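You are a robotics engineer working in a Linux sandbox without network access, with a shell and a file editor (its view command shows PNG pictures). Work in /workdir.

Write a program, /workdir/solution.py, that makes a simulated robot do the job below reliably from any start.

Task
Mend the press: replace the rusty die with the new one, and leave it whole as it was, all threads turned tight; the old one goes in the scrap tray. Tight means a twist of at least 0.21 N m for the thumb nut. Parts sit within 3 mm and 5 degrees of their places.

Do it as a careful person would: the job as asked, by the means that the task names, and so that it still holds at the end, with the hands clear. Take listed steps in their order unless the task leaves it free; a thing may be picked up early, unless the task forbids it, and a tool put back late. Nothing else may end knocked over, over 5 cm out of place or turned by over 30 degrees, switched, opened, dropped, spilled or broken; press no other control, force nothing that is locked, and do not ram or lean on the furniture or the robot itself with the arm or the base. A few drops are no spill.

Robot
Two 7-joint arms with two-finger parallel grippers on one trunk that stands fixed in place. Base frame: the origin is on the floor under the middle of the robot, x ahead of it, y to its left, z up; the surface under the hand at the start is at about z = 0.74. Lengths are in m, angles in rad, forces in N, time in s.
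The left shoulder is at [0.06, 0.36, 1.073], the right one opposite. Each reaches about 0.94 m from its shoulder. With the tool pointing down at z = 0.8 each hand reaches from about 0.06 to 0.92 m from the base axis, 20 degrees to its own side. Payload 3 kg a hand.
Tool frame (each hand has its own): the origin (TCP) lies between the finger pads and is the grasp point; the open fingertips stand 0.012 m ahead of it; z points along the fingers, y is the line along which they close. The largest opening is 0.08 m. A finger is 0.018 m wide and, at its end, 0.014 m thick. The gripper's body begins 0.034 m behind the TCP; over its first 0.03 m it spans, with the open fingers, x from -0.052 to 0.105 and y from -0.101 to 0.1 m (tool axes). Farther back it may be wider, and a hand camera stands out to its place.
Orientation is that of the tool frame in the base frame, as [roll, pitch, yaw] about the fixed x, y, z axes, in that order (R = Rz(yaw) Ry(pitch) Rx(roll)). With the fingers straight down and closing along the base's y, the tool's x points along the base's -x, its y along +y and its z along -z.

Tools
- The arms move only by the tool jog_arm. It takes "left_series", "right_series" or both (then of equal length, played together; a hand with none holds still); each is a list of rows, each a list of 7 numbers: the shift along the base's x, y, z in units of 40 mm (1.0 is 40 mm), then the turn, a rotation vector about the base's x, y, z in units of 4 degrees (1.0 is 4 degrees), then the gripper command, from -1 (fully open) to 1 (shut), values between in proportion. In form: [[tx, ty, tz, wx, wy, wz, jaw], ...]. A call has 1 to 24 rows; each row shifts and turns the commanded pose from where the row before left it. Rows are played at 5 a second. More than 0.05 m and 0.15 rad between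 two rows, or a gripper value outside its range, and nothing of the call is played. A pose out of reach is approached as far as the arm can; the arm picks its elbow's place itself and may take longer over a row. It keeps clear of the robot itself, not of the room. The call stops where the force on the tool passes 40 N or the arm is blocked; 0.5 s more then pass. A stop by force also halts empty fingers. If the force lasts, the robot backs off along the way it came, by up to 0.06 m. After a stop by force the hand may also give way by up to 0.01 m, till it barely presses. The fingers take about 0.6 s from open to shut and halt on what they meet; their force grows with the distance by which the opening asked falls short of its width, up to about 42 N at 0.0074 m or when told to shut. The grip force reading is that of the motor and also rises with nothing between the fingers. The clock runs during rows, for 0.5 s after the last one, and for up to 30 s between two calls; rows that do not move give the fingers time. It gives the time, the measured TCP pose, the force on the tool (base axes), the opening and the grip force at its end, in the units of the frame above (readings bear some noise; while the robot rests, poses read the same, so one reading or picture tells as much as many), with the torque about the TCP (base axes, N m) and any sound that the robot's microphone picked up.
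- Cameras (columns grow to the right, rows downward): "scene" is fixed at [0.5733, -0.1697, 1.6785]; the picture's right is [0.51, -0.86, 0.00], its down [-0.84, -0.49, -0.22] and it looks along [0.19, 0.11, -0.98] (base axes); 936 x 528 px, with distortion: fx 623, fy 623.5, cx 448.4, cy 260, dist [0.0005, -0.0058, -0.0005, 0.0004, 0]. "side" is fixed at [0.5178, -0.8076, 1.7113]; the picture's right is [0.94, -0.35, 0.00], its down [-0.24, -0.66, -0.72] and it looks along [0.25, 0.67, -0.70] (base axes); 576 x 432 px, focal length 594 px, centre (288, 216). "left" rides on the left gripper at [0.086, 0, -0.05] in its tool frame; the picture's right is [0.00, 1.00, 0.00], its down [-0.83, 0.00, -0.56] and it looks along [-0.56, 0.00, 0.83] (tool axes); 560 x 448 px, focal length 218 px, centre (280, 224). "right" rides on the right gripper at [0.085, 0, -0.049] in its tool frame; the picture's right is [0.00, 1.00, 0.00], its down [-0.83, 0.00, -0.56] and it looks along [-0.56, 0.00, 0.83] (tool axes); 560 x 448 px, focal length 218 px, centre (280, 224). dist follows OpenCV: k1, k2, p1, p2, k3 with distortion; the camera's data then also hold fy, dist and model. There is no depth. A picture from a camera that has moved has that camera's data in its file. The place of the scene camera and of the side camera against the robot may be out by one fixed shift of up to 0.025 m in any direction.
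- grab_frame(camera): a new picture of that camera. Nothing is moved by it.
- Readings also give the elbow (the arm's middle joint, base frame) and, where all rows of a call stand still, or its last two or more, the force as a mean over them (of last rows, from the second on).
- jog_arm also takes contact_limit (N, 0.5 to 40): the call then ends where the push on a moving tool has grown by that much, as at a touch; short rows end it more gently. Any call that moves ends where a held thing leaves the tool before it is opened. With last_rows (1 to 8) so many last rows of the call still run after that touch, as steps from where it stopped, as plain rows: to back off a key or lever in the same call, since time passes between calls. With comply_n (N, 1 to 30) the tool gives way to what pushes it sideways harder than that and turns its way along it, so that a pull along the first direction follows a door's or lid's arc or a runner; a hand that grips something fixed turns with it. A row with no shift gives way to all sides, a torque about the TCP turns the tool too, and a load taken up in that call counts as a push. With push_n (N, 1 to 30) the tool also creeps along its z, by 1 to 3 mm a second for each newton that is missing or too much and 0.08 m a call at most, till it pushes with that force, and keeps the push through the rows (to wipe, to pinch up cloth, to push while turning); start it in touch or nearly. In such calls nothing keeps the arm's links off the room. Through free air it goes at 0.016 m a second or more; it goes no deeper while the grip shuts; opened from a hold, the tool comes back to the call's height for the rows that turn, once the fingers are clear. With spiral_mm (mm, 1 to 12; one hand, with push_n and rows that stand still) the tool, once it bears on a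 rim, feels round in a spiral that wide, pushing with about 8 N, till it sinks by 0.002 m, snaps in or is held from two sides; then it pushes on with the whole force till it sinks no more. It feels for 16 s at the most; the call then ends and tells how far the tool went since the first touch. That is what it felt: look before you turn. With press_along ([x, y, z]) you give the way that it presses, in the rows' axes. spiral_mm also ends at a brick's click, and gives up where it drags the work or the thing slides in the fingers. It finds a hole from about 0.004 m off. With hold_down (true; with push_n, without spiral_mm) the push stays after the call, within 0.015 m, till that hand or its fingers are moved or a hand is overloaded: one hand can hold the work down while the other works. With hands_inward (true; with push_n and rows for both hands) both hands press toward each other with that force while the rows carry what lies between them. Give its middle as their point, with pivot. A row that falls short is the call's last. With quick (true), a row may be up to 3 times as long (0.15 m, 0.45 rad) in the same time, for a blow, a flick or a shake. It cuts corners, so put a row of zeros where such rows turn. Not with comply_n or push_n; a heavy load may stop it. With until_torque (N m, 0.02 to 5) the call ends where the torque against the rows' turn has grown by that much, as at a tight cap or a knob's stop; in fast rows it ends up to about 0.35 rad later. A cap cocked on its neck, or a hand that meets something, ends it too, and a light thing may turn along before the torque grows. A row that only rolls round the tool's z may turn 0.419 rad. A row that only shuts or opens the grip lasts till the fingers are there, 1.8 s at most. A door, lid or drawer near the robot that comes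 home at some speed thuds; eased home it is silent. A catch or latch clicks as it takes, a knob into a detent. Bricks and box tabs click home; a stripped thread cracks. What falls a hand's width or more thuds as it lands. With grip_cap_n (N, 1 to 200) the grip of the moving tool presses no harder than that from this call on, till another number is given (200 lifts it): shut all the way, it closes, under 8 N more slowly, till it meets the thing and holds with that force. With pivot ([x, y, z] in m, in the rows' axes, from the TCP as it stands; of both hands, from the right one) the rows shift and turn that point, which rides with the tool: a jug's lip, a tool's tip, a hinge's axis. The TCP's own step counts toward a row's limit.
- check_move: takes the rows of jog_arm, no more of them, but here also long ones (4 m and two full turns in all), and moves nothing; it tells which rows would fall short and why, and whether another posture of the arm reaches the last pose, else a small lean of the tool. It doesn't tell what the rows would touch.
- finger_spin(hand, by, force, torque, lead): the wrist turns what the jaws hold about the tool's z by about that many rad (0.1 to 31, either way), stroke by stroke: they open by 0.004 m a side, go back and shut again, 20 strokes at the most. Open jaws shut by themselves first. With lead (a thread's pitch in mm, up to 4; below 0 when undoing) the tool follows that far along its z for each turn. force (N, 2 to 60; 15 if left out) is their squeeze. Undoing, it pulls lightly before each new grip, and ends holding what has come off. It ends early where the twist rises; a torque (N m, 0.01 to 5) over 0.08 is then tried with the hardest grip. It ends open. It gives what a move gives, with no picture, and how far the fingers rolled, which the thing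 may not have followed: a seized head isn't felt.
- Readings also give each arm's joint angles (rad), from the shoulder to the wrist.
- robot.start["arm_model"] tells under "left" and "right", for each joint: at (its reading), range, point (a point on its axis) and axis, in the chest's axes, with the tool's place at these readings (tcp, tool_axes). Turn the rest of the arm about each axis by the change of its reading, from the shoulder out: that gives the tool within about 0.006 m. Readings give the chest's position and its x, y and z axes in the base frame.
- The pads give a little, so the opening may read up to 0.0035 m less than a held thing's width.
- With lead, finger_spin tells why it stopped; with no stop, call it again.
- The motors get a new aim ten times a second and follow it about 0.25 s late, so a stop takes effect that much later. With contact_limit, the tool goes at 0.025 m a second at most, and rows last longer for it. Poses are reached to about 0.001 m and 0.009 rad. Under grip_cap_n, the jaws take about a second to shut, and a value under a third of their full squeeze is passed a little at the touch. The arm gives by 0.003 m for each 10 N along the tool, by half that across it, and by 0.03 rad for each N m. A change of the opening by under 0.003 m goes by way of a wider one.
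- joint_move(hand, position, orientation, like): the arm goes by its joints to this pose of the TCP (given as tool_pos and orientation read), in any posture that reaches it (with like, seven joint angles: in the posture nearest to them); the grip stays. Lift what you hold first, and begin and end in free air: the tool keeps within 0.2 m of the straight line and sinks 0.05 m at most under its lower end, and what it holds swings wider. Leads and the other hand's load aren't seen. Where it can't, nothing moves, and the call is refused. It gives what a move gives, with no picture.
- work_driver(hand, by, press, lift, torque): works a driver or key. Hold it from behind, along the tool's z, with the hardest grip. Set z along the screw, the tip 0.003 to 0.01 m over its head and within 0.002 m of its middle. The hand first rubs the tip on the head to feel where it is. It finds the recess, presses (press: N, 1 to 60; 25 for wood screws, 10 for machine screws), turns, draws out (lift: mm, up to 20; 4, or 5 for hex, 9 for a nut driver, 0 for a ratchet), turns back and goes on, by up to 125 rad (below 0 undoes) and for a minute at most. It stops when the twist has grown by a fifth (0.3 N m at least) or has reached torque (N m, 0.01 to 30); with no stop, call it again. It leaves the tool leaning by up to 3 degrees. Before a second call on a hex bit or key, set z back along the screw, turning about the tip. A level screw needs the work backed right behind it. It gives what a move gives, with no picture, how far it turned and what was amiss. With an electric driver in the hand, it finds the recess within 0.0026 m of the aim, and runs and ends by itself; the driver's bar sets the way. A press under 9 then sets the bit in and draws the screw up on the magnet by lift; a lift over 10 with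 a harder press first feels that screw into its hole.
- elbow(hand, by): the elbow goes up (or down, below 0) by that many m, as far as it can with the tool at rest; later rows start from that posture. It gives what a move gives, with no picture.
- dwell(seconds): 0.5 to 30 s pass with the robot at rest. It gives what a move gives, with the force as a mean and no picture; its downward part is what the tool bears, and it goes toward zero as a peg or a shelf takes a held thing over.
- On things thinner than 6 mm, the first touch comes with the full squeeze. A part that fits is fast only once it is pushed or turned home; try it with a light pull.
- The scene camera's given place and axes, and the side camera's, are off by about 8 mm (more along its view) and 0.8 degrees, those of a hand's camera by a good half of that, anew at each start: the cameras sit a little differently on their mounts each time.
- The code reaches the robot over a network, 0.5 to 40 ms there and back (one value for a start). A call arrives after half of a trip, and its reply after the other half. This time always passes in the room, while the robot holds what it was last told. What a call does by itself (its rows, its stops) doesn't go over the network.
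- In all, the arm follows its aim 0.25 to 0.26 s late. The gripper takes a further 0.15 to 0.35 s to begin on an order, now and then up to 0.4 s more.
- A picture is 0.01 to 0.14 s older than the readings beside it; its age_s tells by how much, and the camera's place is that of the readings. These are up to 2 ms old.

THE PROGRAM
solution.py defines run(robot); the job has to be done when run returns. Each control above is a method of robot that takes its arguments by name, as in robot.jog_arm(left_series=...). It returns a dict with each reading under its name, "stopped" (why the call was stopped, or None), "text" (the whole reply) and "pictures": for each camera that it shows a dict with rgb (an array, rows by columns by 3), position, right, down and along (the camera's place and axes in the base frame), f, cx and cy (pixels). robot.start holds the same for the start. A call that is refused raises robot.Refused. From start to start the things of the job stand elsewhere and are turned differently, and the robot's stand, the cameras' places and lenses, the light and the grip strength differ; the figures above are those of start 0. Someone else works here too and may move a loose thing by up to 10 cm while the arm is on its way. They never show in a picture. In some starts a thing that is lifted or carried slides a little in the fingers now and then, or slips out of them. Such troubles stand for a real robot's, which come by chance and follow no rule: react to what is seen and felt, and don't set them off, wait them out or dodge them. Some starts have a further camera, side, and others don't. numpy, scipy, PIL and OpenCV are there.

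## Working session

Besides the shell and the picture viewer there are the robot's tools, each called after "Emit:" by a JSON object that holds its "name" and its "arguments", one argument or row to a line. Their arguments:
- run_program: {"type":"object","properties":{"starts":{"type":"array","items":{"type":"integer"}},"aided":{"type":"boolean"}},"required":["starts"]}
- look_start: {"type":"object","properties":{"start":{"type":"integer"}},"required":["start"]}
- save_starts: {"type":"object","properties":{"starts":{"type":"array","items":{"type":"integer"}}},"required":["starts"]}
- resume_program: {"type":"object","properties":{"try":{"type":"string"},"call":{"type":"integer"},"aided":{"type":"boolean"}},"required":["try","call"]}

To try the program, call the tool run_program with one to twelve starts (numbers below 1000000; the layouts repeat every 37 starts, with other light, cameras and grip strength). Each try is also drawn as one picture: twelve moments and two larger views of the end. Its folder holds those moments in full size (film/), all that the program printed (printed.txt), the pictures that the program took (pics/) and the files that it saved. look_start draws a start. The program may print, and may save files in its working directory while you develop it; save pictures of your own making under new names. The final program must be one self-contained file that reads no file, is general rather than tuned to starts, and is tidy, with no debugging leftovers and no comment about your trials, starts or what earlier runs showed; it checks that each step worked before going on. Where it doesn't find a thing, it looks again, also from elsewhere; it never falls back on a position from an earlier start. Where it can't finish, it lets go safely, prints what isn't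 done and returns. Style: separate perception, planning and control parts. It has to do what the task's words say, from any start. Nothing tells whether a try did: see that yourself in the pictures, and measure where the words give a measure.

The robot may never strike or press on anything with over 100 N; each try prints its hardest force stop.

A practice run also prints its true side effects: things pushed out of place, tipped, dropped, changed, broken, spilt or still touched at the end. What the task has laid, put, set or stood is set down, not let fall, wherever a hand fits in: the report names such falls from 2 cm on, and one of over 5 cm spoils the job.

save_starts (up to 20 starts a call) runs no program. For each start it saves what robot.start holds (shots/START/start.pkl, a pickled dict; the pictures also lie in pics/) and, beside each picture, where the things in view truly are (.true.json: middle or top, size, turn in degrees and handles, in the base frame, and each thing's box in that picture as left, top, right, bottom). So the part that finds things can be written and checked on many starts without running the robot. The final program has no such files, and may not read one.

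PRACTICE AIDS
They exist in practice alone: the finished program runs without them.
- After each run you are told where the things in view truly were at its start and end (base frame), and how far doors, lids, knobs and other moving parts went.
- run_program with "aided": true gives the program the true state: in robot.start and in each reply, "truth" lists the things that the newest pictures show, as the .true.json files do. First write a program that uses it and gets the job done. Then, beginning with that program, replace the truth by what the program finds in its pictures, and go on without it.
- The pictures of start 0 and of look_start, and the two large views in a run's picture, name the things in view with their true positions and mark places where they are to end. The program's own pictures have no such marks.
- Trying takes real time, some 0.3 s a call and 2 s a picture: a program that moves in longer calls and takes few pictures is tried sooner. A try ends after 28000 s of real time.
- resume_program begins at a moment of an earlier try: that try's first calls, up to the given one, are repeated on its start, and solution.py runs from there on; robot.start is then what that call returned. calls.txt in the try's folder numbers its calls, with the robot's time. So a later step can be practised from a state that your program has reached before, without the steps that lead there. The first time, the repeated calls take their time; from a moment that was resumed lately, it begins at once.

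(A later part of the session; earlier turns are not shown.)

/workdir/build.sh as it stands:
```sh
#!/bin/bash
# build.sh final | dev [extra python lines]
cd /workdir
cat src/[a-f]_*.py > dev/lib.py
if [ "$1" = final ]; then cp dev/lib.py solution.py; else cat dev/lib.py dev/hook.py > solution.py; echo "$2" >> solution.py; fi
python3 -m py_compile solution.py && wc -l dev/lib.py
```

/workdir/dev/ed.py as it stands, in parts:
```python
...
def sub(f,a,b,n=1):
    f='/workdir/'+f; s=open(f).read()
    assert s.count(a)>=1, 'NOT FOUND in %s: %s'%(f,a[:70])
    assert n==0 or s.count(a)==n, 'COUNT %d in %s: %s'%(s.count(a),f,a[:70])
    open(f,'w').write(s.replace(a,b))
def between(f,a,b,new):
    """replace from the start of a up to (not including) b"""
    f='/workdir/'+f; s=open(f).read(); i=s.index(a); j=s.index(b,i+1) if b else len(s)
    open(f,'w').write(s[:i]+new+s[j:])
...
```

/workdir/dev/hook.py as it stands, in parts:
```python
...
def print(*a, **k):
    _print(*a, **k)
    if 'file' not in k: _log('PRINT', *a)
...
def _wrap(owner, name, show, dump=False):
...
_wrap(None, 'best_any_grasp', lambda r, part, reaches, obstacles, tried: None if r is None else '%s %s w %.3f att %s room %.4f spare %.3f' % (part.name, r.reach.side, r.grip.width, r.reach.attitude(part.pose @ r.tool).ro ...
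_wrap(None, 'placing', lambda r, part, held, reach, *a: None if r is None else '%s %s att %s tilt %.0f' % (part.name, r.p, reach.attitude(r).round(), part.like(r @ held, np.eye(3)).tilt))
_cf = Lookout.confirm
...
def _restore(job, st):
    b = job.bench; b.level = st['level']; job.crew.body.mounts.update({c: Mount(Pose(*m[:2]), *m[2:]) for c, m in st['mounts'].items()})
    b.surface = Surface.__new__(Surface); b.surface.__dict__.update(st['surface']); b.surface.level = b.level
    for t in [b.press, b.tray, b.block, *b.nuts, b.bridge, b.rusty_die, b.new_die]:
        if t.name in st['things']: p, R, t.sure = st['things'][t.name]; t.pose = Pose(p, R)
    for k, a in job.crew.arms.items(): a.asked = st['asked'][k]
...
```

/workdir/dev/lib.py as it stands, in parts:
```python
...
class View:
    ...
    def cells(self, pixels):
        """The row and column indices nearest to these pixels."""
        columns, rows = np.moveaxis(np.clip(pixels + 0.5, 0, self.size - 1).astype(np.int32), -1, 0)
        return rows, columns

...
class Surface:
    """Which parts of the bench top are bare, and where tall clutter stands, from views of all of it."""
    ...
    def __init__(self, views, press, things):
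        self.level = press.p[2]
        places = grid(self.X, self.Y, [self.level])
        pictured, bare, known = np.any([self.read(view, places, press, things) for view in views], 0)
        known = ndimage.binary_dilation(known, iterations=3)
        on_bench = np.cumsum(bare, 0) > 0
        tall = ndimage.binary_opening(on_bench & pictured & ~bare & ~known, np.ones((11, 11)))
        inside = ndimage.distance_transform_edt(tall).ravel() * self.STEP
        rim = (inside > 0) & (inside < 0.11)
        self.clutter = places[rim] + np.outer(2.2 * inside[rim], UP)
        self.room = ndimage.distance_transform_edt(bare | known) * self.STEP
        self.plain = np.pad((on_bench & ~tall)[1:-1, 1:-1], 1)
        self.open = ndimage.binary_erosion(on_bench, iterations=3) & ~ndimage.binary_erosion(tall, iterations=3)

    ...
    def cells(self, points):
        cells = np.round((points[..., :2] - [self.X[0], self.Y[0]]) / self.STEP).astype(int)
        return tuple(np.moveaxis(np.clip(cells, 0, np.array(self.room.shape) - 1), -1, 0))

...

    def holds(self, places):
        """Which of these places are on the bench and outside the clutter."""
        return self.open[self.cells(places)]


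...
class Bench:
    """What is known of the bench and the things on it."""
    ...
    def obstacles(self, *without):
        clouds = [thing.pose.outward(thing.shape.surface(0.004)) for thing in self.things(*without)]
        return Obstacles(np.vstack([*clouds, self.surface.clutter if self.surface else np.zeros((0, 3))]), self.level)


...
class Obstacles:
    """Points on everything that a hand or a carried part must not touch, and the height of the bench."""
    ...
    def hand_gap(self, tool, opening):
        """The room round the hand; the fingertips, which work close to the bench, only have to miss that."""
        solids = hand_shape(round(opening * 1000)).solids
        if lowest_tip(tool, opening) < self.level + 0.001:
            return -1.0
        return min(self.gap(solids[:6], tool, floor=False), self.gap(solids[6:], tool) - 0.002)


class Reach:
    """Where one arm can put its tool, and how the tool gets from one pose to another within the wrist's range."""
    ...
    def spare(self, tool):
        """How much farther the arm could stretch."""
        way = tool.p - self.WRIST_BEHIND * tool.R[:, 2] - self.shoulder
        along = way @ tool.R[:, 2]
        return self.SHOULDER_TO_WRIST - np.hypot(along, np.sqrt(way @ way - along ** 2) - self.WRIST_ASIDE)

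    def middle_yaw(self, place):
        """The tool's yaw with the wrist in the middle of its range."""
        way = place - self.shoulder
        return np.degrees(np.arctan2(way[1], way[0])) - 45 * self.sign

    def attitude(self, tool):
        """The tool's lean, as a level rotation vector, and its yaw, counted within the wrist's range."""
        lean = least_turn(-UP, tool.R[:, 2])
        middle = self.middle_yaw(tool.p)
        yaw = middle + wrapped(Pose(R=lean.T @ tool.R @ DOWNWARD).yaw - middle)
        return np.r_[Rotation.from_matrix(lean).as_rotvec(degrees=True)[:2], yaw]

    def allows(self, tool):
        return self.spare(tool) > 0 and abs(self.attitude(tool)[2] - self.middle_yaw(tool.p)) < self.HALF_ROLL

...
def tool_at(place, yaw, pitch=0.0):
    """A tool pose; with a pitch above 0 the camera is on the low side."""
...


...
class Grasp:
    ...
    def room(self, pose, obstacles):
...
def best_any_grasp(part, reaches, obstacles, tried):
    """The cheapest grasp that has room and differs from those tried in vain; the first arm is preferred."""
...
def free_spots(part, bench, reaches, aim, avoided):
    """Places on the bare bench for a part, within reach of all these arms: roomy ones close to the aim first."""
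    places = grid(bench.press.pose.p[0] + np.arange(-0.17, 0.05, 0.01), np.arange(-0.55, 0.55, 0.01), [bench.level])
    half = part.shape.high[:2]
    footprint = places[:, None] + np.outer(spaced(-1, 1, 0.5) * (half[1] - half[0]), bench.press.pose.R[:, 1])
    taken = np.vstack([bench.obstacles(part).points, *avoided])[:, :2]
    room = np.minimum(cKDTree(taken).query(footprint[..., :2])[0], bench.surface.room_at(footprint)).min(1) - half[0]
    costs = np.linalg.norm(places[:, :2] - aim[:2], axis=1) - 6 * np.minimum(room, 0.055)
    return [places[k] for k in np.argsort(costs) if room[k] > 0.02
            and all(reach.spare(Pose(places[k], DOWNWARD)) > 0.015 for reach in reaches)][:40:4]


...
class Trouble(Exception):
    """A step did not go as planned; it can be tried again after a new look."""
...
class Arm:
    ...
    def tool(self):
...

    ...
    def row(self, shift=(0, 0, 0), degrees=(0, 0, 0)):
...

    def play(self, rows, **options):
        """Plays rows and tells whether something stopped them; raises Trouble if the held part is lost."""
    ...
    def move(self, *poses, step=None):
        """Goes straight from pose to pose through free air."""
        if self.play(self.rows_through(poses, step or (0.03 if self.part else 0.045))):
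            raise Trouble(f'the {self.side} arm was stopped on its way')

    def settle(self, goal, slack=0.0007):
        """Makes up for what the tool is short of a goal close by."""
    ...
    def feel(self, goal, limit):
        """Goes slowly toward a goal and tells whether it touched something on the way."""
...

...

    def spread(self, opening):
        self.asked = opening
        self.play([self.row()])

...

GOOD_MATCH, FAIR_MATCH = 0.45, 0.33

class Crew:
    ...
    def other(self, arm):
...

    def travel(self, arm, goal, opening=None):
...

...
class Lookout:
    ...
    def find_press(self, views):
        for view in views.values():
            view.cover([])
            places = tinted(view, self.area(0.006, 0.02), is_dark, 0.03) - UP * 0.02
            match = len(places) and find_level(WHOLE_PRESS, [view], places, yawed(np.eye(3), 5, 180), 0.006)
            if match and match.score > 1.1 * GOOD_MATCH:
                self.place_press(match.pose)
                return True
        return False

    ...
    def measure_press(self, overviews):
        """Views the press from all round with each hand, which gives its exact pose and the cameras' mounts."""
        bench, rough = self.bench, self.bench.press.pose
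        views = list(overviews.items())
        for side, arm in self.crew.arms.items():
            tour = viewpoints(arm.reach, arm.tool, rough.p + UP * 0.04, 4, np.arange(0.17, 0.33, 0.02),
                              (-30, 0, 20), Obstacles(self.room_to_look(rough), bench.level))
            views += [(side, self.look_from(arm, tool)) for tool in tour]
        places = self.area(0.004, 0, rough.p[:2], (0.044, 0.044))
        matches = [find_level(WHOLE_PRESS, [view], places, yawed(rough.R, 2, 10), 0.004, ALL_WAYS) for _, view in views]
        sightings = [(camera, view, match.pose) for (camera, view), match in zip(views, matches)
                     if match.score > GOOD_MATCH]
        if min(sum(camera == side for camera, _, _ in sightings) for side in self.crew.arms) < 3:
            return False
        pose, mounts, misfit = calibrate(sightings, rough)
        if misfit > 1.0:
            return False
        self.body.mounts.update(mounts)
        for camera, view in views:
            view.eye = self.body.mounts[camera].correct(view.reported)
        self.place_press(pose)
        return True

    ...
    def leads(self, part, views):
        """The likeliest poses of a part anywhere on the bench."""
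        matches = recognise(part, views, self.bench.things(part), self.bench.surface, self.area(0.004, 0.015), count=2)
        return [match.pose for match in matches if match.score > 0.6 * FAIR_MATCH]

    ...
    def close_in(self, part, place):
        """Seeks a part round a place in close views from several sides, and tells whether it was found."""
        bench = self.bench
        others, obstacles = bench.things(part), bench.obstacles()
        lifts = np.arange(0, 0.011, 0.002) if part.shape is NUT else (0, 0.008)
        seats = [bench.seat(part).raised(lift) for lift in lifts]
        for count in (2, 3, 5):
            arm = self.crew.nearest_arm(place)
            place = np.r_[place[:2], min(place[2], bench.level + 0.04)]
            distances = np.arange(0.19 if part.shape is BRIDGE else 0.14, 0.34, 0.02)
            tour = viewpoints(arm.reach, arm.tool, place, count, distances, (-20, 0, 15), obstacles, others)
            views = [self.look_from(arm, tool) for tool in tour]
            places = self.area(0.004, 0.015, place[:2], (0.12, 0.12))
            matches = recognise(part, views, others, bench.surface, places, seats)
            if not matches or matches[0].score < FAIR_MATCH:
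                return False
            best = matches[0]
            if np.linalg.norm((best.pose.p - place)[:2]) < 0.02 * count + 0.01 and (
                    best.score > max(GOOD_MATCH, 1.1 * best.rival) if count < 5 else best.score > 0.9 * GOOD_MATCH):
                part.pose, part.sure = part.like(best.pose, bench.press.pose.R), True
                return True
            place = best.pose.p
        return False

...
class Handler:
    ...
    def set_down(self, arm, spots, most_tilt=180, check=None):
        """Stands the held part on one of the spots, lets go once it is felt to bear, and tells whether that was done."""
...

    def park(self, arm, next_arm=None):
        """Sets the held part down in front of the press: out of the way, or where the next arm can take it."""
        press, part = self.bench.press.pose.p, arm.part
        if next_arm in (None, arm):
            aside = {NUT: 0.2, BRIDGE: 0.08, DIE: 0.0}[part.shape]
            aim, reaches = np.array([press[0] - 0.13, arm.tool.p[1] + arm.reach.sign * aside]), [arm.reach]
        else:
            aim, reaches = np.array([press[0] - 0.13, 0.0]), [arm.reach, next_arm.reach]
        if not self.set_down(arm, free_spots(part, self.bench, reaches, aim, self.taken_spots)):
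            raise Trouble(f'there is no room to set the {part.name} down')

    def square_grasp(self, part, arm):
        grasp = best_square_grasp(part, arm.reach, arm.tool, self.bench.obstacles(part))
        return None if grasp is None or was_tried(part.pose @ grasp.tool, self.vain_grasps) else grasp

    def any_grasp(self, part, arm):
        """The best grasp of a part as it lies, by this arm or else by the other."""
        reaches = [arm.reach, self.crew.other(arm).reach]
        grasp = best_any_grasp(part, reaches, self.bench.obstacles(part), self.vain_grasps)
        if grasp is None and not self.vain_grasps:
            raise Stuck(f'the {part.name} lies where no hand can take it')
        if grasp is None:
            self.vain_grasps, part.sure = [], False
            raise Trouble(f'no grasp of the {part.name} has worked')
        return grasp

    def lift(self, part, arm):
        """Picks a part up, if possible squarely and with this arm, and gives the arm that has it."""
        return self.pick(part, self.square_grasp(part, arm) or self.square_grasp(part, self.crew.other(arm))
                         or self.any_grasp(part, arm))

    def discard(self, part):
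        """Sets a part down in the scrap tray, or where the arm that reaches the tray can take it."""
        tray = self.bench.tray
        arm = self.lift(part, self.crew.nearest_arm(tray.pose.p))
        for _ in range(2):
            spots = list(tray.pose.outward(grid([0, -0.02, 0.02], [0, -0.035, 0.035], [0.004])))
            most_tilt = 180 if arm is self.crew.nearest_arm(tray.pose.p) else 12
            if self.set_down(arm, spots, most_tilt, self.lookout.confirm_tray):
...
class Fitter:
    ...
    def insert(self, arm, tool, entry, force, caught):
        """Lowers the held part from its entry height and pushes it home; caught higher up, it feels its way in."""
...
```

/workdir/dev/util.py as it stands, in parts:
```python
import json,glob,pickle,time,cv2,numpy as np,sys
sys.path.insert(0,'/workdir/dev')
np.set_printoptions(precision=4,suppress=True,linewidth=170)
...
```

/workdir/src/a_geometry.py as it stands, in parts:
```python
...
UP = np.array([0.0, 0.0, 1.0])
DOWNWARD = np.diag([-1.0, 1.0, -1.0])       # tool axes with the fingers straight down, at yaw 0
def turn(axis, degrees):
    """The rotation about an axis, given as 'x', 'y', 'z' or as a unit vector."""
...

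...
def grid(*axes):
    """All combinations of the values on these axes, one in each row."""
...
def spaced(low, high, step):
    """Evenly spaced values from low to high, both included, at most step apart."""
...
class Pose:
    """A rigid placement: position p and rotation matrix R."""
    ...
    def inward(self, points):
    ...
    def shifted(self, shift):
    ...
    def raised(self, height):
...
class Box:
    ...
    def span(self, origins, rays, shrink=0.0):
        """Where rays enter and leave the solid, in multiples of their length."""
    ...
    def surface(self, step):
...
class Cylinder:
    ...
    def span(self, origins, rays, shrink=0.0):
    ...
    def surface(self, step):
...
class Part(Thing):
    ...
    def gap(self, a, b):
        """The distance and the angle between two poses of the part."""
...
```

```bash
cd /workdir; cat > /tmp/e1.py <<'EOF'
import sys; sys.path.insert(0,'/workdir/dev')
from ed import *
sub(F,"GOOD_MATCH, FAIR_MATCH = 0.45, 0.33","GOOD_MATCH, FAIR_MATCH, POOR_MATCH = 0.43, 0.33, 0.26")
sub(F,"if match.score > 0.6 * FAIR_MATCH]","if match.score > 0.75 * POOR_MATCH]")
sub(F,"if not matches or matches[0].score < FAIR_MATCH:","if not matches or matches[0].score < POOR_MATCH:")
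sub(F,"else best.score > 0.9 * GOOD_MATCH):","else best.score > FAIR_MATCH):")
sub(F,"match.score > 1.1 * GOOD_MATCH","match.score > GOOD_MATCH")
between(F,"    def park(self, arm, next_arm=None):","    def square_grasp(self",'''    def park(self, arm, next_arm=None):
        """Sets the held part down on the bench close by, and where the next arm can take it."""
        part, reaches = arm.part, [arm.reach, (next_arm or arm).reach]
        if not self.set_down(arm, free_spots(part, self.bench, reaches, arm.tool.p, self.taken_spots)):
            raise Trouble(f'there is no room to set the {part.name} down')

''')
sub(D,'''within reach of all these arms: roomy ones close to the aim first."""''','''within reach of all these arms. Those come first that are roomy, far
    from the bench's edge and close to the aim."""''')
sub(D,"""    costs = np.linalg.norm(places[:, :2] - aim[:2], axis=1) - 6 * np.minimum(room, 0.055)
""","""    costs = (np.linalg.norm(places[:, :2] - aim[:2], axis=1) - 6 * np.minimum(room, 0.05)
             - 8 * np.minimum(bench.surface.inland_at(places), 0.155))
""")
sub(C,"""        self.plain = np.pad(""","""        self.inland = ndimage.distance_transform_edt(on_bench) * self.STEP
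        self.plain = np.pad(""")
sub(C,"""    def holds(self, places):""","""    def inland_at(self, points):
        \"\"\"How far these points are from the edge of the bench.\"\"\"
        return self.inland[self.cells(points)]

    def holds(self, places):""")
sub(E,"0.03 if self.part else 0.045","0.025 if self.part else 0.045")
sub(H,"b.surface.level = b.level","b.surface.level = b.level; b.surface.__dict__.setdefault('plain', b.surface.open); b.surface.__dict__.setdefault('inland', ndimage.distance_transform_edt(np.cumsum(b.surface.open, 0) > 0) * 0.005 + 0.015)")
open(D,'a').write('''

def dragging(part, reaches, obstacles):
    """An arm, and the tool poses between which its shut fingertips drag a part nearer by and into more room."""
    shape, pose = part.shape, part.pose
    reach = min(reaches, key=lambda reach: np.linalg.norm(pose.p - reach.shoulder))
    sky = pose.p + grid(*[spaced(-0.03, 0.03, 0.002)] * 2, [1.0])
    spans = [solid.span(pose.inward(sky), -UP @ pose.R + 1e-9, 0.002) for solid in shape.solids]
    depths = np.min([np.where(enter < leave, enter - 0.002, 9.0) for enter, leave in spans], 0)
    tops = sorted((sky - np.outer(depths, UP))[depths < 9], key=lambda top: np.linalg.norm((top - pose.p)[:2]))
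    own = Obstacles(pose.outward(shape.surface(0.002)), -1.0)
    outward = reach.middle_yaw(pose.p) + 45 * reach.sign
    starts = (tool_at(top, outward + yaw, pitch) for top in tops for pitch in (0, -25, -47)
              for yaw in (180, 160, -160, 135, -135, 90, -90, 0))
    for start in starts:
        start = start.shifted(start.p - start.outward([-0.009 * (start.tilt < 179), 0, 0.012]))
        if not reach.allows(start) or min(obstacles.hand_gap(start, 0), own.hand_gap(start.raised(0.005), 0)) < 0.001:
            continue
        gains = []
        for shift in (turn('z', yaw)[0] * 0.04 for yaw in range(0, 360, 20)):
            gaps = [obstacles.gap(shape.solids, pose.shifted(shift * share), floor=False) for share in (0, 0.2, 0.5, 1)]
            end = start.shifted(shift)
            if min(gaps) > min(gaps[0], 0.003) - 0.001 and reach.allows(end) and obstacles.hand_gap(end, 0) > 0.002:
                gains.append((gaps[-1] + 0.5 * min(reach.spare(Pose(end.p, DOWNWARD)), 0.03), end))
        if gains:
            return reach, start, max(gains, key=lambda gain: gain[0])[1]
    return None
''')
between(F,"    def any_grasp(self, part, arm):","    def lift(self",'''    def any_grasp(self, part, arm):
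        """The best grasp of a part as it lies, by this arm or else by the other; with none, the part is shifted."""
        grasp = best_any_grasp(part, [arm.reach, self.crew.other(arm).reach], self.bench.obstacles(part),
                               self.vain_grasps)
        if grasp is None:
            self.vain_grasps, part.sure = [], False
            self.drag(part)
            raise Trouble(f'the {part.name} lay where no hand could take it')
        return grasp

    def drag(self, part):
        """Presses the shut fingertips on a part and draws it along the bench, if it can be reached at all."""
        plan = dragging(part, [arm.reach for arm in self.crew.arms.values()], self.bench.obstacles(part))
        if plan:
            reach, start, end = plan
            arm = self.crew.arms[reach.side]
            self.crew.travel(arm, start.raised(0.025), 0.001)
            arm.settle(start.raised(0.008))
            if arm.feel(start.raised(-0.006), 3):
                arm.wipe(end.p - start.p, 4)
                part.pose = part.pose.shifted(end.p - start.p)

''')
sub(E,"    def spread(self, opening):",'''    def wipe(self, shift, force):
        """Shifts the tool slowly while it presses down."""
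        self.play([self.row()] * 3 + [self.row(shift / 12)] * 12, push_n=force, press_along=[0, 0, -1])

    def spread(self, opening):''')
EOF
python3 /tmp/e1.py; cat dev/ed.py; ./build.sh dev ""; ls runs | tail -16; ls runs/020_start28/state* runs/020_start5/state*; tail -8 runs/020_start28/log.txt; tail -12 runs/020_start5/log.txt
```

```text
import sys
def sub(f,a,b,n=1):
    f='/workdir/'+f; s=open(f).read()
    assert s.count(a)>=1, 'NOT FOUND in %s: %s'%(f,a[:70])
    assert n==0 or s.count(a)==n, 'COUNT %d in %s: %s'%(s.count(a),f,a[:70])
    open(f,'w').write(s.replace(a,b))
def between(f,a,b,new):
    """replace from the start of a up to (not including) b"""
    f='/workdir/'+f; s=open(f).read(); i=s.index(a); j=s.index(b,i+1) if b else len(s)
    open(f,'w').write(s[:i]+new+s[j:])
A,B,C,D,E,F=('src/'+n+'.py' for n in ('a_geometry','b_vision','c_search','d_planning','e_control','f_job'))
H='dev/hook.py'
1990 dev/lib.py
019_start7
019_start9
020_start0
020_start13
020_start22
020_start23
020_start24
020_start26
020_start28
020_start31
020_start35
020_start5
020_start6
020_start8
021_start22
021_start23
runs/020_start28/state0000.pkl
runs/020_start28/state0027.pkl
runs/020_start28/state0082.pkl
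runs/020_start28/state0137.pkl
runs/020_start28/state0154.pkl
runs/020_start28/state0182.pkl
runs/020_start5/state0000.pkl
runs/020_start5/state0027.pkl
runs/020_start5/state0091.pkl
runs/020_start5/state0151.pkl
runs/020_start5/state0166.pkl
runs/020_start5/state0195.pkl
runs/020_start5/state0245.pkl
runs/020_start5/state0266.pkl
[182 344s] confirm rusty die 0.51 gap 0.6 mm 0.0 deg [0.8267 0.2568 0.7568] yaw 0.3 tilt 0.0 ERR [-0.3  0.8 -0.2] yaw 0.3 (true tilt 0)
[182 344s] ===== put_back ['new die'] real 381
[187 355s] recognise new die [185, 187] 0.48/0.44 [ 0.9841 -0.2052  0.7528] yaw 35.9 tilt 180.0 ERR [ 63.1 -90.2  -0.2] yaw 68.9 (true tilt 0) (4.9s)
[193 363s] recognise new die [189, 191, 193] 0.55/0.43 [ 0.9203 -0.1156  0.7528] yaw -32.1 tilt 0.0 ERR [-0.7 -0.6 -0.2] yaw 0.9 (true tilt 0) (3.5s)
[203 373s] recognise new die [195, 197, 199, 201, 203] 0.57/0.45 [ 0.9218 -0.1156  0.7528] yaw -33.1 tilt 0.0 ERR [ 0.8 -0.6 -0.2] yaw -0.1 (true tilt 0) (9.2s)
[203 373s] best_any_grasp None 
[203 373s] PRINT Stopped, because the new die lies where no hand can take it. Not done: fit the new die; put the bridge back; screw the right thumb nut on tight; screw the left thumb nut on tight.
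[204 385s] END real 431
[235 435s] find_held new die 0.58 d [ 0.1 -1.  -1. ] ang 0.0 [ 0.7677 -0.0647  0.8382] yaw -0.1 tilt 0.4 ERR [ 1.7 -1.7  2.2] yaw -0.1 (true tilt 0) 
[241 443s]   NOTE jog_arm {'push_n': 10, 'spiral_mm': 4} the right tool went since the first touch: [0.0012, -0.003, -0.0094] | stopped in row 3 (right hand): it sank and bears again, or is held from two sides; the commanded pose is now the measured one
[245 452s] confirm new die 0.71 gap 2.5 mm 0.7 deg [ 0.7695 -0.0668  0.767 ] yaw 0.8 tilt 0.0 ERR [ 1.5 -1.8  2. ] yaw 0.8 (true tilt 0)
[245 452s] ===== put_back ['bridge'] real 495
[247 454s] confirm bridge 0.65 gap 0.6 mm 0.1 deg [ 0.6424 -0.0801  0.7745] yaw -5.5 tilt 0.0 ERR [ 1.4 -2.1  1.5] yaw 0.5 (true tilt 0)
[255 464s] find_held bridge 0.54 d [ 0.  -1.1 -0.9] ang 0.0 [ 0.7678 -0.0645  0.8695] yaw 0.1 tilt 0.3 ERR [ 1.8 -1.5  2.5] yaw 0.1 (true tilt 0) 
[262 473s] confirm bridge 0.71 gap 2.6 mm 0.2 deg [ 0.769  -0.0673  0.8085] yaw 0.3 tilt 0.0 ERR [ 1.  -2.3  1.5] yaw 0.3 (true tilt 0)
[266 476s] recognise bridge [264, 266] 0.62/0.32 [ 0.7693 -0.0652  0.8096] yaw 0.1 tilt 0.0 ERR [ 1.3 -0.2  2.6] yaw 0.1 (true tilt 0) (18.8s)
[266 476s] ===== fasten ['right thumb nut'] real 537
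[266 476s] best_any_grasp None (1.3s)
[266 476s] PRINT Stopped, because the right thumb nut lies where no hand can take it. Not done: screw the right thumb nut on tight; screw the left thumb nut on tight.
[267 498s] END real 550
```

```bash
cd /workdir; cat dev/util.py; cat > dev/t12.py <<'EOF'
import sys,pickle,time; sys.path.insert(0,'/workdir/dev')
from lib import *
np.set_printoptions(precision=4,suppress=True)
def bench_of(f):
    st=pickle.load(open(f,'rb')); b=Bench(); b.level=st['level']
    b.surface=Surface.__new__(Surface); b.surface.__dict__.update(st['surface']); b.surface.level=b.level
    b.surface.__dict__.setdefault('inland', ndimage.distance_transform_edt(np.cumsum(b.surface.open, 0) > 0) * 0.005 + 0.015)
    for t in [b.press,b.tray,b.block,*b.nuts,b.bridge,b.rusty_die,b.new_die]:
        if t.name in st['things']: p,R,t.sure=st['things'][t.name]; t.pose=Pose(p,R)
    return b
if __name__=='__main__':
  R=[Reach('left'),Reach('right')]
  b=bench_of('/workdir/runs/020_start28/state0182.pkl'); b.new_die.pose=Pose([0.9218,-0.1156,0.7528],turn('z',-33))
  b2=bench_of('/workdir/runs/020_start5/state0266.pkl'); print(b2.nuts[0].pose.p,b2.nuts[0].pose.tilt, b2.nuts[0].pose.R[:,2])
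  for b,p in ((b,b.new_die),(b2,b2.nuts[0])):
    t=time.time(); r=dragging(p,R,b.obstacles(p)); print(time.time()-t)
    if r: print(r[0].side,r[1].p,r[0].attitude(r[1]),r[0].spare(r[1]),r[2].p-r[1].p)
  import glob
  for f in sorted(glob.glob('/workdir/runs/020_start*/state002*.pkl')):
    b=bench_of(f)
    if b.surface is None: continue
    s=''
    for p in (*b.nuts,b.bridge):
        r=min(R,key=lambda r:np.linalg.norm(r.shoulder-p.pose.p))
        sp=free_spots(p,b,[r,r],p.pose.p,[]); p.pose=Pose(sp[0]-UP*p.shape.low[2]); s+=' %s'%(sp[0]-b.press.pose.p*[0,1,0])[:2].round(2)
    p=b.new_die; sp=free_spots(p,b,R,p.pose.p,[])
    print(f[14:26],b.press.pose.p.round(2),s,'handover',sp[0].round(2) if sp else None)
EOF
python3 dev/t12.py
```

```text
import json,glob,pickle,time,cv2,numpy as np,sys
sys.path.insert(0,'/workdir/dev')
np.set_printoptions(precision=4,suppress=True,linewidth=170)
def pic(f):
    j=json.load(open(f[:-4]+'.json')); j['rgb']=cv2.imread(f)[...,::-1]; return j
def draw(view,items,scale=2,crop=None,label=''):
    im=np.clip(view.rgb[...,::-1],0,255).astype(np.uint8); im=cv2.resize(im,None,fx=scale,fy=scale,interpolation=cv2.INTER_CUBIC)
    cols=[(0,0,255),(255,0,0),(0,200,0),(255,0,255),(0,255,255),(255,255,0)]
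    cen=None
    for k,(shape,pose) in enumerate(items):
        px=view.outline(shape,pose)[1]
        if cen is None: cen=(view.project(pose.outward((shape.low+shape.high)/2))[0]*scale).astype(int)
        for p in px: cv2.circle(im,(int(((p[0]+.5)*scale-.5)*16),int(((p[1]+.5)*scale-.5)*16)),16,cols[k%6],-1,cv2.LINE_AA,4)
    if crop:
        im=cv2.copyMakeBorder(im,crop,crop,crop,crop,0); cen=np.clip(cen,0,np.array(im.shape[1::-1])-2*crop); im=im[cen[1]+crop//2:cen[1]+crop//2+crop,cen[0]+crop//2:cen[0]+crop//2+crop].copy()
    cv2.putText(im,label,(4,16),0,0.5,(0,255,255),2)
    return im
def sheet(ims,cols,out='/workdir/view/g.png'):
    ims=list(ims); h=max(i.shape[0] for i in ims); w=max(i.shape[1] for i in ims)
    ims=[cv2.copyMakeBorder(i,0,h-i.shape[0],0,w-i.shape[1],0) for i in ims]
    while len(ims)%cols: ims.append(np.zeros_like(ims[0]))
    cv2.imwrite(out,np.vstack([np.hstack(ims[i:i+cols]) for i in range(0,len(ims),cols)]))
import lib
from lib import *
def load_view(run,n,eye=None):
    vs=sorted(glob.glob(f'{run}/v[0-9]*.pkl')); fs=sorted((f for f in glob.glob(f'{run}/pics/*.png') if not f.split('/')[-1].startswith('000_')),key=lambda f:int(f.split('/')[-1].split('_')[0]))
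    f=fs[vs.index(f'{run}/v{n:04d}.pkl')-len(vs)]; r=pickle.load(open(f'{run}/v{n:04d}.pkl','rb'))
    hand=None if r['hand'] is None else Thing('hand',hand_shape(round(r['hand'][2]*1000)),Pose(*r['hand'][:2]))
    v=View(pic(f),Mount(Pose(*r['mount'][:2]),*r['mount'][2:]),hand); v.n=n; v.truth=r['truth']; v.cam=f.split('_')[-1][:-4]
    if eye is not None: v.eye=eye; v.cover([])
    return v
def things_by_name():
    b=Bench(); return {t.name:t for t in [b.press,b.tray,b.block,*b.nuts,b.bridge,b.rusty_die,b.new_die]}
def load_query(f):
    q=pickle.load(open(f,'rb')); run=f.rsplit('/',1)[0]; T=things_by_name()
    q['views']=[load_view(run,n,Pose(p,R)) for n,p,R in q['views']]; q['part']=T[q['part']]
    for n,p,R in q['others']: T[n].pose=Pose(p,R)
    q['others']=[T[n] for n,_,_ in q['others']]
    if q['kind']=='rec':
        st=pickle.load(open(sorted(glob.glob(run+'/state*.pkl'))[-1],'rb')); S=q['surface']=Surface.__new__(Surface); S.__dict__.update(st['surface'])
        if not hasattr(S,'level'): S.level=st['level']; S.plain=ndimage.binary_erosion(S.open,iterations=4); S.open=ndimage.binary_erosion(S.open,iterations=1)
    return q
def true_pose(truth,name,shape,near=None):
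    name={'bridge':'punch bridge'}.get(name,'thumb nut' if 'nut' in name else name)
    c=[x for x in truth if x['name']==name]
    if not c: return None
    x=min(c,key=lambda x:0 if near is None else np.linalg.norm(np.array(x['centre'])-near))
    p=Pose(np.array(x['centre'])-(shape.low+shape.high)/2,turn('z',x['yaw']+90)); p.true_tilt=x['tilt']; return p
[ 0.8939 -0.0096  0.7524] 42.83581274508377 [-0.671   0.1095  0.7333]
0.12850451469421387
right [ 0.9133 -0.1143  0.7811] [ 12.8232 -45.2169 195.8329] 0.004100589859538872 [-0.0069 -0.0394  0.    ]
0.13916945457458496
020_start0/s [ 0.77 -0.12  0.74]  [ 0.73 -0.16] [0.71 0.17] [ 0.69 -0.29] handover [ 0.68 -0.1   0.74]
020_start13/ [0.77 0.03 0.74]  [ 0.72 -0.16] [0.71 0.17] [0.7  0.31] handover [ 0.68 -0.08  0.74]
020_start22/ [ 0.77 -0.02  0.74]  [ 0.73 -0.16] [0.71 0.17] [ 0.69 -0.29] handover [ 0.68 -0.1   0.74]
020_start24/ [ 0.77 -0.22  0.74]  [ 0.72 -0.16] [0.71 0.17] [ 0.71 -0.3 ] handover [0.71 0.04 0.74]
020_start26/ [ 0.77 -0.02  0.74]  [ 0.71 -0.16] [0.71 0.17] [ 0.7 -0.3] handover [ 0.68 -0.05  0.74]
020_start28/ [ 0.77 -0.02  0.74]  [ 0.73 -0.16] [0.71 0.17] [ 0.69 -0.29] handover [ 0.68 -0.1   0.74]
020_start31/ [ 0.77 -0.12  0.74]  [ 0.72 -0.16] [0.71 0.17] [ 0.71 -0.3 ] handover [ 0.68 -0.1   0.74]
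020_start35/ [0.77 0.03 0.74]  [ 0.73 -0.16] [0.71 0.17] [ 0.67 -0.  ] handover [ 0.69 -0.09  0.74]
020_start5/s [ 0.77 -0.06  0.74]  [ 0.72 -0.17] [0.68 0.15] [0.67 0.01] handover [0.65 0.14 0.74]
020_start6/s [ 0.77 -0.12  0.74]  [ 0.72 -0.16] [0.71 0.17] [ 0.71 -0.3 ] handover [ 0.68 -0.1   0.74]
020_start8/s [ 0.77 -0.01  0.74]  [ 0.71 -0.17] [0.71 0.16] [ 0.67 -0.01] handover [0.68 0.1  0.74]
```

```bash
cd /workdir; cat > /tmp/t.py <<'EOF'
import sys; sys.path.insert(0,'/workdir/dev')
from t12 import *
b=bench_of('/workdir/runs/020_start5/state0266.pkl'); part=b.nuts[0]; obstacles=b.obstacles(part)
shape,pose=part.shape,part.pose; reach=Reach('right')
sky = pose.p + grid(*[spaced(-0.03, 0.03, 0.002)] * 2, [1.0])
spans = [solid.span(pose.inward(sky), -UP @ pose.R + 1e-9, 0.002) for solid in shape.solids]
depths = np.min([np.where(enter < leave, enter - 0.002, 9.0) for enter, leave in spans], 0)
tops = sorted((sky - np.outer(depths, UP))[depths < 9], key=lambda top: np.linalg.norm((top - pose.p)[:2]))
own = Obstacles(pose.outward(shape.surface(0.002)), -1.0)
outward = reach.middle_yaw(pose.p) + 45 * reach.sign
for top in tops:
    if top[0]>pose.p[0]-0.004 or top[1]>pose.p[1]+0.002: continue
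    start=tool_at(top,outward+180,-47); start = start.shifted(start.p - start.outward([-0.009 * (start.tilt < 179), 0, 0.012]))
    print(top,'%.4f %.4f %.4f'%(reach.spare(start),obstacles.hand_gap(start, 0), own.hand_gap(start.raised(0.005), 0)))
EOF
python3 /tmp/t.py; ls runs/020_start5/ | grep -v pkl | head -20
```

```text
[ 0.8899 -0.0096  0.7576] -0.0084 -0.0236 -0.0009
[ 0.8899 -0.0116  0.7579] -0.0076 -0.0239 -0.0006
[ 0.8899 -0.0136  0.7581] -0.0067 -0.0242 0.0001
[ 0.8879 -0.0096  0.7557] -0.0072 -0.0262 -0.0013
[ 0.8879 -0.0116  0.756 ] -0.0064 -0.0265 -0.0010
[ 0.8899 -0.0156  0.7584] -0.0059 -0.0245 0.0008
[ 0.8879 -0.0136  0.7563] -0.0056 -0.0268 -0.0002
[ 0.8859 -0.0096  0.7539] -0.0060 -0.0288 -0.0013
[ 0.8859 -0.0116  0.7542] -0.0052 -0.0291 -0.0012
[ 0.8879 -0.0156  0.7566] -0.0047 -0.0271 0.0002
[ 0.8859 -0.0136  0.7545] -0.0044 -0.0292 -0.0004
[ 0.8899 -0.0176  0.7587] -0.0051 -0.0249 0.0013
[ 0.8879 -0.0176  0.7569] -0.0039 -0.0275 0.0010
[ 0.8859 -0.0156  0.7548] -0.0036 -0.0285 0.0001
[ 0.8839 -0.0096  0.7521] -0.0049 -0.0307 -0.0011
[ 0.8839 -0.0116  0.7524] -0.0040 -0.0304 -0.0013
[ 0.8899 -0.0196  0.759 ] -0.0043 -0.0252 0.0020
[ 0.8839 -0.0136  0.7527] -0.0032 -0.0304 -0.0007
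[ 0.8859 -0.0176  0.7551] -0.0027 -0.0287 0.0009
[ 0.8879 -0.0196  0.7572] -0.0031 -0.0271 0.0018
[ 0.8839 -0.0156  0.753 ] -0.0024 -0.0303 0.0001
[ 0.8819 -0.0096  0.7502] -0.0037 -0.0321 -0.0008
[ 0.8819 -0.0116  0.7505] -0.0029 -0.0317 -0.0014
[ 0.8899 -0.0216  0.7593] -0.0035 -0.0255 0.0028
[ 0.8819 -0.0136  0.7508] -0.0021 -0.0317 -0.0006
[ 0.8859 -0.0196  0.7554] -0.0019 -0.0285 0.0016
[ 0.8839 -0.0176  0.7533] -0.0016 -0.0297 0.0008
calls.txt
film
film.png
log.txt
moves.txt
pics
printed.txt
solution.py
```

```bash
cd /workdir; cat > /tmp/e1.py <<'EOF'
import sys; sys.path.insert(0,'/workdir/dev')
from ed import *
sub(D,"for shift in (turn('z', yaw)[0] * 0.04 for yaw in range(0, 360, 20)):","for shift in (turn('z', yaw)[0] * length for yaw in range(0, 360, 20) for length in (0.02, 0.04)):")
sub(H,"_wrap(None, 'placing',","_wrap(None, 'dragging', lambda r, part, *a: None if r is None else '%s %s %s att %s by %s' % (part.name, r[0].side, r[1].p, r[0].attitude(r[1]).round(), r[2].p - r[1].p))\n_wrap(None, 'placing',")
EOF
python3 /tmp/e1.py; python3 dev/t12.py | head -3; ./build.sh dev "RESUME='/workdir/runs/020_start28/state0182.pkl'; STAGES=[5]"; sed -n 178,184p runs/020_start28/calls.txt | cut -c1-150
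```

```text
[ 0.8939 -0.0096  0.7524] 42.83581274508377 [-0.671   0.1095  0.7333]
0.29172825813293457
right [ 0.9133 -0.1143  0.7811] [ 12.8232 -45.2169 195.8329] 0.004100589859538872 [-0.0069 -0.0394  0.    ]
1990 dev/lib.py
178 340.1 s jog_arm
179 341.6 s jog_arm
180 343.1 s jog_arm
181 344.4 s jog_arm
182 344.4 s grab_frame
183 348.4 s jog_arm
184 352.6 s jog_arm
```

Emit:
{"name": "resume_program", "arguments": {
  "try": "020_start28",
  "call": 182,
  "aided": true
}}

```text
start 28: the program ran to its end; ended at 544 s after 95 calls; force stops 0; side effects: none; picture: runs/022_start28/film.png
truly, at the start (base frame, m): new die middle [0.878, -0.184, 0.753], turned 57.0 degrees; punch bridge middle [0.768, -0.015, 0.807], turned -90.0 degrees; thumb nut middle [0.768, 0.043, 0.815], turned -90.0 degrees; thumb nut middle [0.768, -0.073, 0.815], turned -90.0 degrees; rusty die middle [0.768, -0.015, 0.765], turned -90.0 degrees; former scrap top [0.828, 0.255, 0.744], turned -90.0 degrees; scrap tray middle [0.828, 0.255, 0.756], turned -90.0 degrees
truly, at the end (base frame, m): new die middle [0.768, -0.015, 0.765], turned 90.0 degrees; punch bridge middle [0.64, -0.099, 0.773], turned -90.0 degrees; thumb nut middle [0.639, 0.242, 0.747], turned -64.0 degrees; thumb nut middle [0.64, -0.27, 0.747], turned -141.0 degrees; rusty die middle [0.827, 0.256, 0.757], turned -90.0 degrees; former scrap top [0.828, 0.255, 0.744], turned -90.0 degrees
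Trouble: the new die lay where no hand could take it.
Trouble: the new die lay where no hand could take it.
Trouble: the fingers shut to 47 mm, not to 40 mm.
Trouble: the new die lay where no hand could take it.
Done: the new die is in, both nuts are tight, and the rusty die is in the scrap tray.
```

```bash
cd /workdir; cut -c1-220 runs/022_start28/log.txt; grep -n "push_n\|contact_limit" runs/022_start28/moves.txt | cut -c1-300 | head -20
```

```text
[0 344s] ===== put_back ['new die'] real 0
[5 355s] recognise new die [3, 5] 0.41/0.33 [ 0.9202 -0.1152  0.7528] yaw -31.5 tilt 0.0 ERR [-0.8 -0.2 -0.2] yaw 1.5 (true tilt 0) (7.9s)
[11 367s] recognise new die [7, 9, 11] 0.56/0.48 [ 0.9218 -0.1155  0.7528] yaw -33.0 tilt 0.0 ERR [ 0.8 -0.5 -0.2] yaw -0.0 (true tilt 0) (8.5s)
[11 367s] best_any_grasp None 
[11 367s] dragging new die right [ 0.9132 -0.1142  0.7811] att [ 13. -45. 196.] by [-0.0188 -0.0068  0.    ] 
[17 388s] PRINT Trouble: the new die lay where no hand could take it.
[22 395s] recognise new die [20, 22] 0.62/0.40 [ 0.9188 -0.1154  0.7528] yaw -32.9 tilt 0.0 ERR [ 0.8  0.6 -0.2] yaw 0.1 (true tilt 0) (6.8s)
[22 395s] best_any_grasp None 
[22 395s] dragging new die right [ 0.9103 -0.1141  0.7811] att [ 13. -45. 196.] by [-0.0188 -0.0068  0.    ] 
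[27 414s] PRINT Trouble: the new die lay where no hand could take it.
[33 424s] recognise new die [30, 33] 0.64/0.40 [ 0.9172 -0.116   0.7528] yaw -33.0 tilt 0.0 ERR [ 0.2 -0.  -0.2] yaw -0.0 (true tilt 0) (7.0s)
[33 424s] best_any_grasp new die right w 0.040 att [ -1. -45. 170.] room 0.0021 spare 0.001 
[36 437s] confirm new die 0.61 gap 0.3 mm 0.4 deg [ 0.9169 -0.116   0.7528] yaw -32.6 tilt 0.0 ERR [-0.1 -0.  -0.2] yaw 0.4 (true tilt 0)
[43 446s] PRINT Trouble: the fingers shut to 47 mm, not to 40 mm.
[48 453s] recognise new die [46, 48] 0.56/0.42 [ 0.917  -0.1169  0.7528] yaw -30.7 tilt 0.0 ERR [-0.   0.1 -0.2] yaw 1.3 (true tilt 0) (5.5s)
[48 453s] best_any_grasp None 
[48 453s] dragging new die right [ 0.9084 -0.1156  0.7811] att [ 13. -45. 196.] by [-0.0188 -0.0068  0.    ] 
[53 471s] PRINT Trouble: the new die lay where no hand could take it.
[58 480s] recognise new die [56, 58] 0.63/0.39 [ 0.9143 -0.1174  0.7528] yaw -31.5 tilt 0.0 ERR [ 0.3  0.6 -0.2] yaw 0.5 (true tilt 0) (5.5s)
[58 480s] best_any_grasp new die right w 0.040 att [  3. -40. 170.] room 0.0043 spare 0.002 
[60 490s] confirm new die 0.56 gap 1.0 mm 0.2 deg [ 0.9149 -0.1183  0.7528] yaw -31.7 tilt 0.0 ERR [ 0.9 -0.3 -0.2] yaw 0.3 (true tilt 0)
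[66 497s] placing new die [ 0.7112 -0.2288  0.7644] att [ -7. -38. 170.] tilt 0 
[68 500s] find_held new die 0.54 d [ 0.9 -0.1  2.8] ang 7.4 [ 0.7204 -0.2318  0.7811] yaw -9.5 tilt 7.5 ERR [-2.6  1.2 -4.9] yaw 0.5 (true tilt 0) 
[68 500s] placing new die [ 0.7084 -0.2446  0.7646] att [-23. -40. 150.] tilt 0 
[77 512s] recognise new die [75, 77] 0.56/0.39 [ 0.7211 -0.2518  0.7528] yaw -29.7 tilt 0.0 ERR [ 0.1  0.2 -0.2] yaw 0.3 (true tilt 0) (7.3s)
[79 521s] confirm new die 0.55 gap 0.4 mm 0.2 deg [ 0.7208 -0.2514  0.7528] yaw -29.5 tilt 0.0 ERR [-0.2  0.6 -0.2] yaw 0.5 (true tilt 0)
[87 532s] find_held new die 0.59 d [ 0.  -0.5 -0.4] ang 0.0 [ 0.7683 -0.0165  0.8349] yaw 0.1 tilt 0.4 ERR [ 0.3  0.5 -0.1] yaw 0.1 (true tilt 0) 
[94 540s] confirm new die 0.65 gap 0.8 mm 0.0 deg [ 0.7678 -0.0157  0.7648] yaw 0.1 tilt 0.0 ERR [-0.2 -0.7 -0.2] yaw 0.1 (true tilt 0)
[94 540s] PRINT Done: the new die is in, both nuts are tight, and the rusty die is in the scrap tray.
[95 544s] END real 138
11:[16 384.1] jog_arm r 4 {'contact_limit': 3} [0.9144, -0.1141, 0.7822] [-0.2, 0.2, 1.4] [-0.05, -0.01, 0.0] 0.0 32.5 q 0.0 1.6 0.5 0.7 -1.0 0.2 -2.6 stopped in row 4 (right hand): the force on the tool changed by as much as was asked; the commanded pose now lies on the row's line, as far along as 
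12:[17 387.6] jog_arm r 15 {'push_n': 4, 'press_along': [0, 0, -1]} [0.8948, -0.1204, 0.7817] [1.0, 1.2, 3.5] [0.0, -0.01, -0.01] 0.0 33.0 q 0.0 1.4 0.4 0.9 -1.1 0.1 -2.4 
19:[26 410.4] jog_arm r 4 {'contact_limit': 3} [0.9115, -0.1127, 0.7818] [-0.2, -0.9, 0.4] [0.0, 0.03, -0.02] 0.0001 33.7 q 0.0 1.5 0.5 0.7 -1.0 0.2 -2.6 stopped in row 4 (right hand): the force on the tool changed by as much as was asked; the commanded pose now lies on the row's line, as far along 
20:[27 413.9] jog_arm r 15 {'push_n': 4, 'press_along': [0, 0, -1]} [0.893, -0.1212, 0.7817] [0.9, 0.7, 2.9] [-0.01, -0.09, 0.02] 0.0001 33.4 q 0.0 1.4 0.3 0.9 -1.1 0.1 -2.4 
28:[38 440.4] jog_arm r 8 {'contact_limit': 5} [0.9076, -0.1155, 0.7624] [0.0, 0.2, 0.3] [-0.01, 0.01, 0.0] 0.0522 0.1 q 0.2 1.5 0.2 0.6 -1.0 0.4 -2.0 
40:[52 467.8] jog_arm r 4 {'contact_limit': 3} [0.909, -0.1158, 0.7819] [0.1, -0.6, 1.3] [0.01, 0.0, -0.02] 0.0 30.2 q 0.0 1.5 0.5 0.7 -1.1 0.2 -2.6 stopped in row 4 (right hand): the force on the tool changed by as much as was asked; the commanded pose now lies on the row's line, as far along as th
41:[53 471.4] jog_arm r 15 {'push_n': 4, 'press_along': [0, 0, -1]} [0.8904, -0.1225, 0.7817] [1.2, 0.9, 4.1] [-0.01, -0.04, -0.01] 0.0 30.3 q 0.0 1.4 0.4 0.9 -1.2 0.1 -2.4 
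49:[64 494.2] jog_arm r 7 {'contact_limit': 5} [0.9078, -0.1183, 0.7635] [-0.9, 0.1, 0.2] [0.03, 0.02, -0.01] 0.0515 0.2 q 0.1 1.5 0.4 0.6 -1.0 0.4 -2.2 
55:[71 505.5] jog_arm r 11 {'contact_limit': 3} [0.7094, -0.2451, 0.7626] [0.4, 0.2, -0.9] [-0.01, 0.03, -0.01] 0.04 42.9 q 0.3 0.8 -0.1 1.9 -1.8 0.5 -0.7 stopped in row 6 (right hand): the force on the tool changed by as much as was asked; the commanded pose now lies on the row's line, as far along
63:[82 525.0] jog_arm r 7 {'contact_limit': 5} [0.7191, -0.256, 0.7659] [0.3, 0.9, -0.9] [0.0, 0.02, -0.05] 0.0378 0.1 q -0.0 0.8 0.2 1.7 -0.2 0.7 -0.8 
71:[91 537.0] jog_arm r 8 {'contact_limit': 8.0} [0.7683, -0.0192, 0.7783] [-0.6, 0.2, -1.6] [-0.01, 0.0, 0.03] 0.0257 42.8 q 0.3 1.2 0.3 0.9 -0.3 1.1 -1.0 stopped in row 7 (right hand): the force on the tool changed by as much as was asked; the commanded pose now lies on the row's line, as far alon
```

View /workdir/runs/022_start28/film.png

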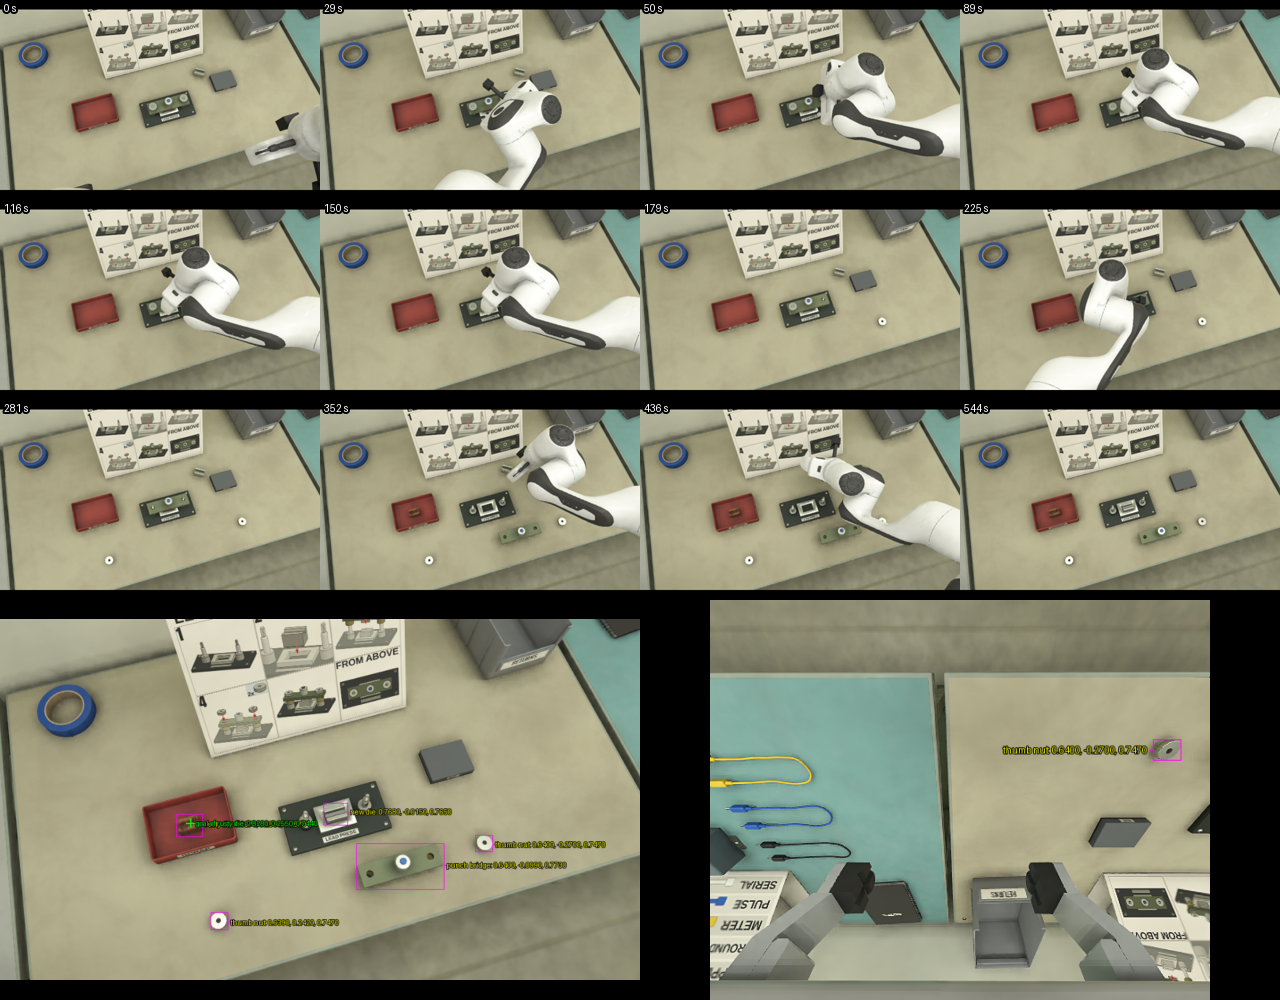

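```bash
cd /workdir; ./build.sh dev "RESUME='/workdir/runs/020_start28/state0182.pkl'
def EXPERIMENT(job):
    b=job.bench; w=Arm.wipe
    for part in (b.nuts[0], b.new_die):
        for f in (4,10,18):
            part.sure=False; job.lookout.locate(part); p0=part.pose.p
            Arm.wipe=lambda s,shift,force: w(s,shift,f)
            part.sure=False; job.handler.drag(part); job.handler.recover(); job.lookout.locate(part)
            _log('RESULT',part.name,f,((part.pose.p-p0)*1000).round(1),part.pose.tilt)
"
```

```text
1990 dev/lib.py
```

Emit:
{"name": "resume_program", "arguments": {
  "try": "020_start28",
  "call": 182,
  "aided": true
}}

```text
start 28: the program ran to its end; ended at 555 s after 103 calls; force stops 0; side effects: none; picture: runs/023_start28/film.png
truly, at the start (base frame, m): new die middle [0.878, -0.184, 0.753], turned 57.0 degrees; punch bridge middle [0.768, -0.015, 0.807], turned -90.0 degrees; thumb nut middle [0.768, 0.043, 0.815], turned -90.0 degrees; thumb nut middle [0.768, -0.073, 0.815], turned -90.0 degrees; rusty die middle [0.768, -0.015, 0.765], turned -90.0 degrees; former scrap top [0.828, 0.255, 0.744], turned -90.0 degrees; scrap tray middle [0.828, 0.255, 0.756], turned -90.0 degrees
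truly, at the end (base frame, m): new die middle [0.815, -0.183, 0.753], turned 57.0 degrees; punch bridge middle [0.64, -0.099, 0.773], turned -90.0 degrees; thumb nut middle [0.639, 0.242, 0.747], turned -64.0 degrees; thumb nut middle [0.771, -0.352, 0.747], turned -142.0 degrees; rusty die middle [0.827, 0.256, 0.757], turned -90.0 degrees; former scrap top [0.828, 0.255, 0.744], turned -90.0 degrees; kitting block middle [0.818, -0.265, 0.749], turned -90.0 degrees; press leaflet middle [1.057, -0.023, 0.873], turned -90.0 degrees; parts bin middle [1.093, -0.485, 0.802], turned -87.0 degrees; scrap tray middle [0.828, 0.255, 0.756], turned -90.0 degrees
```

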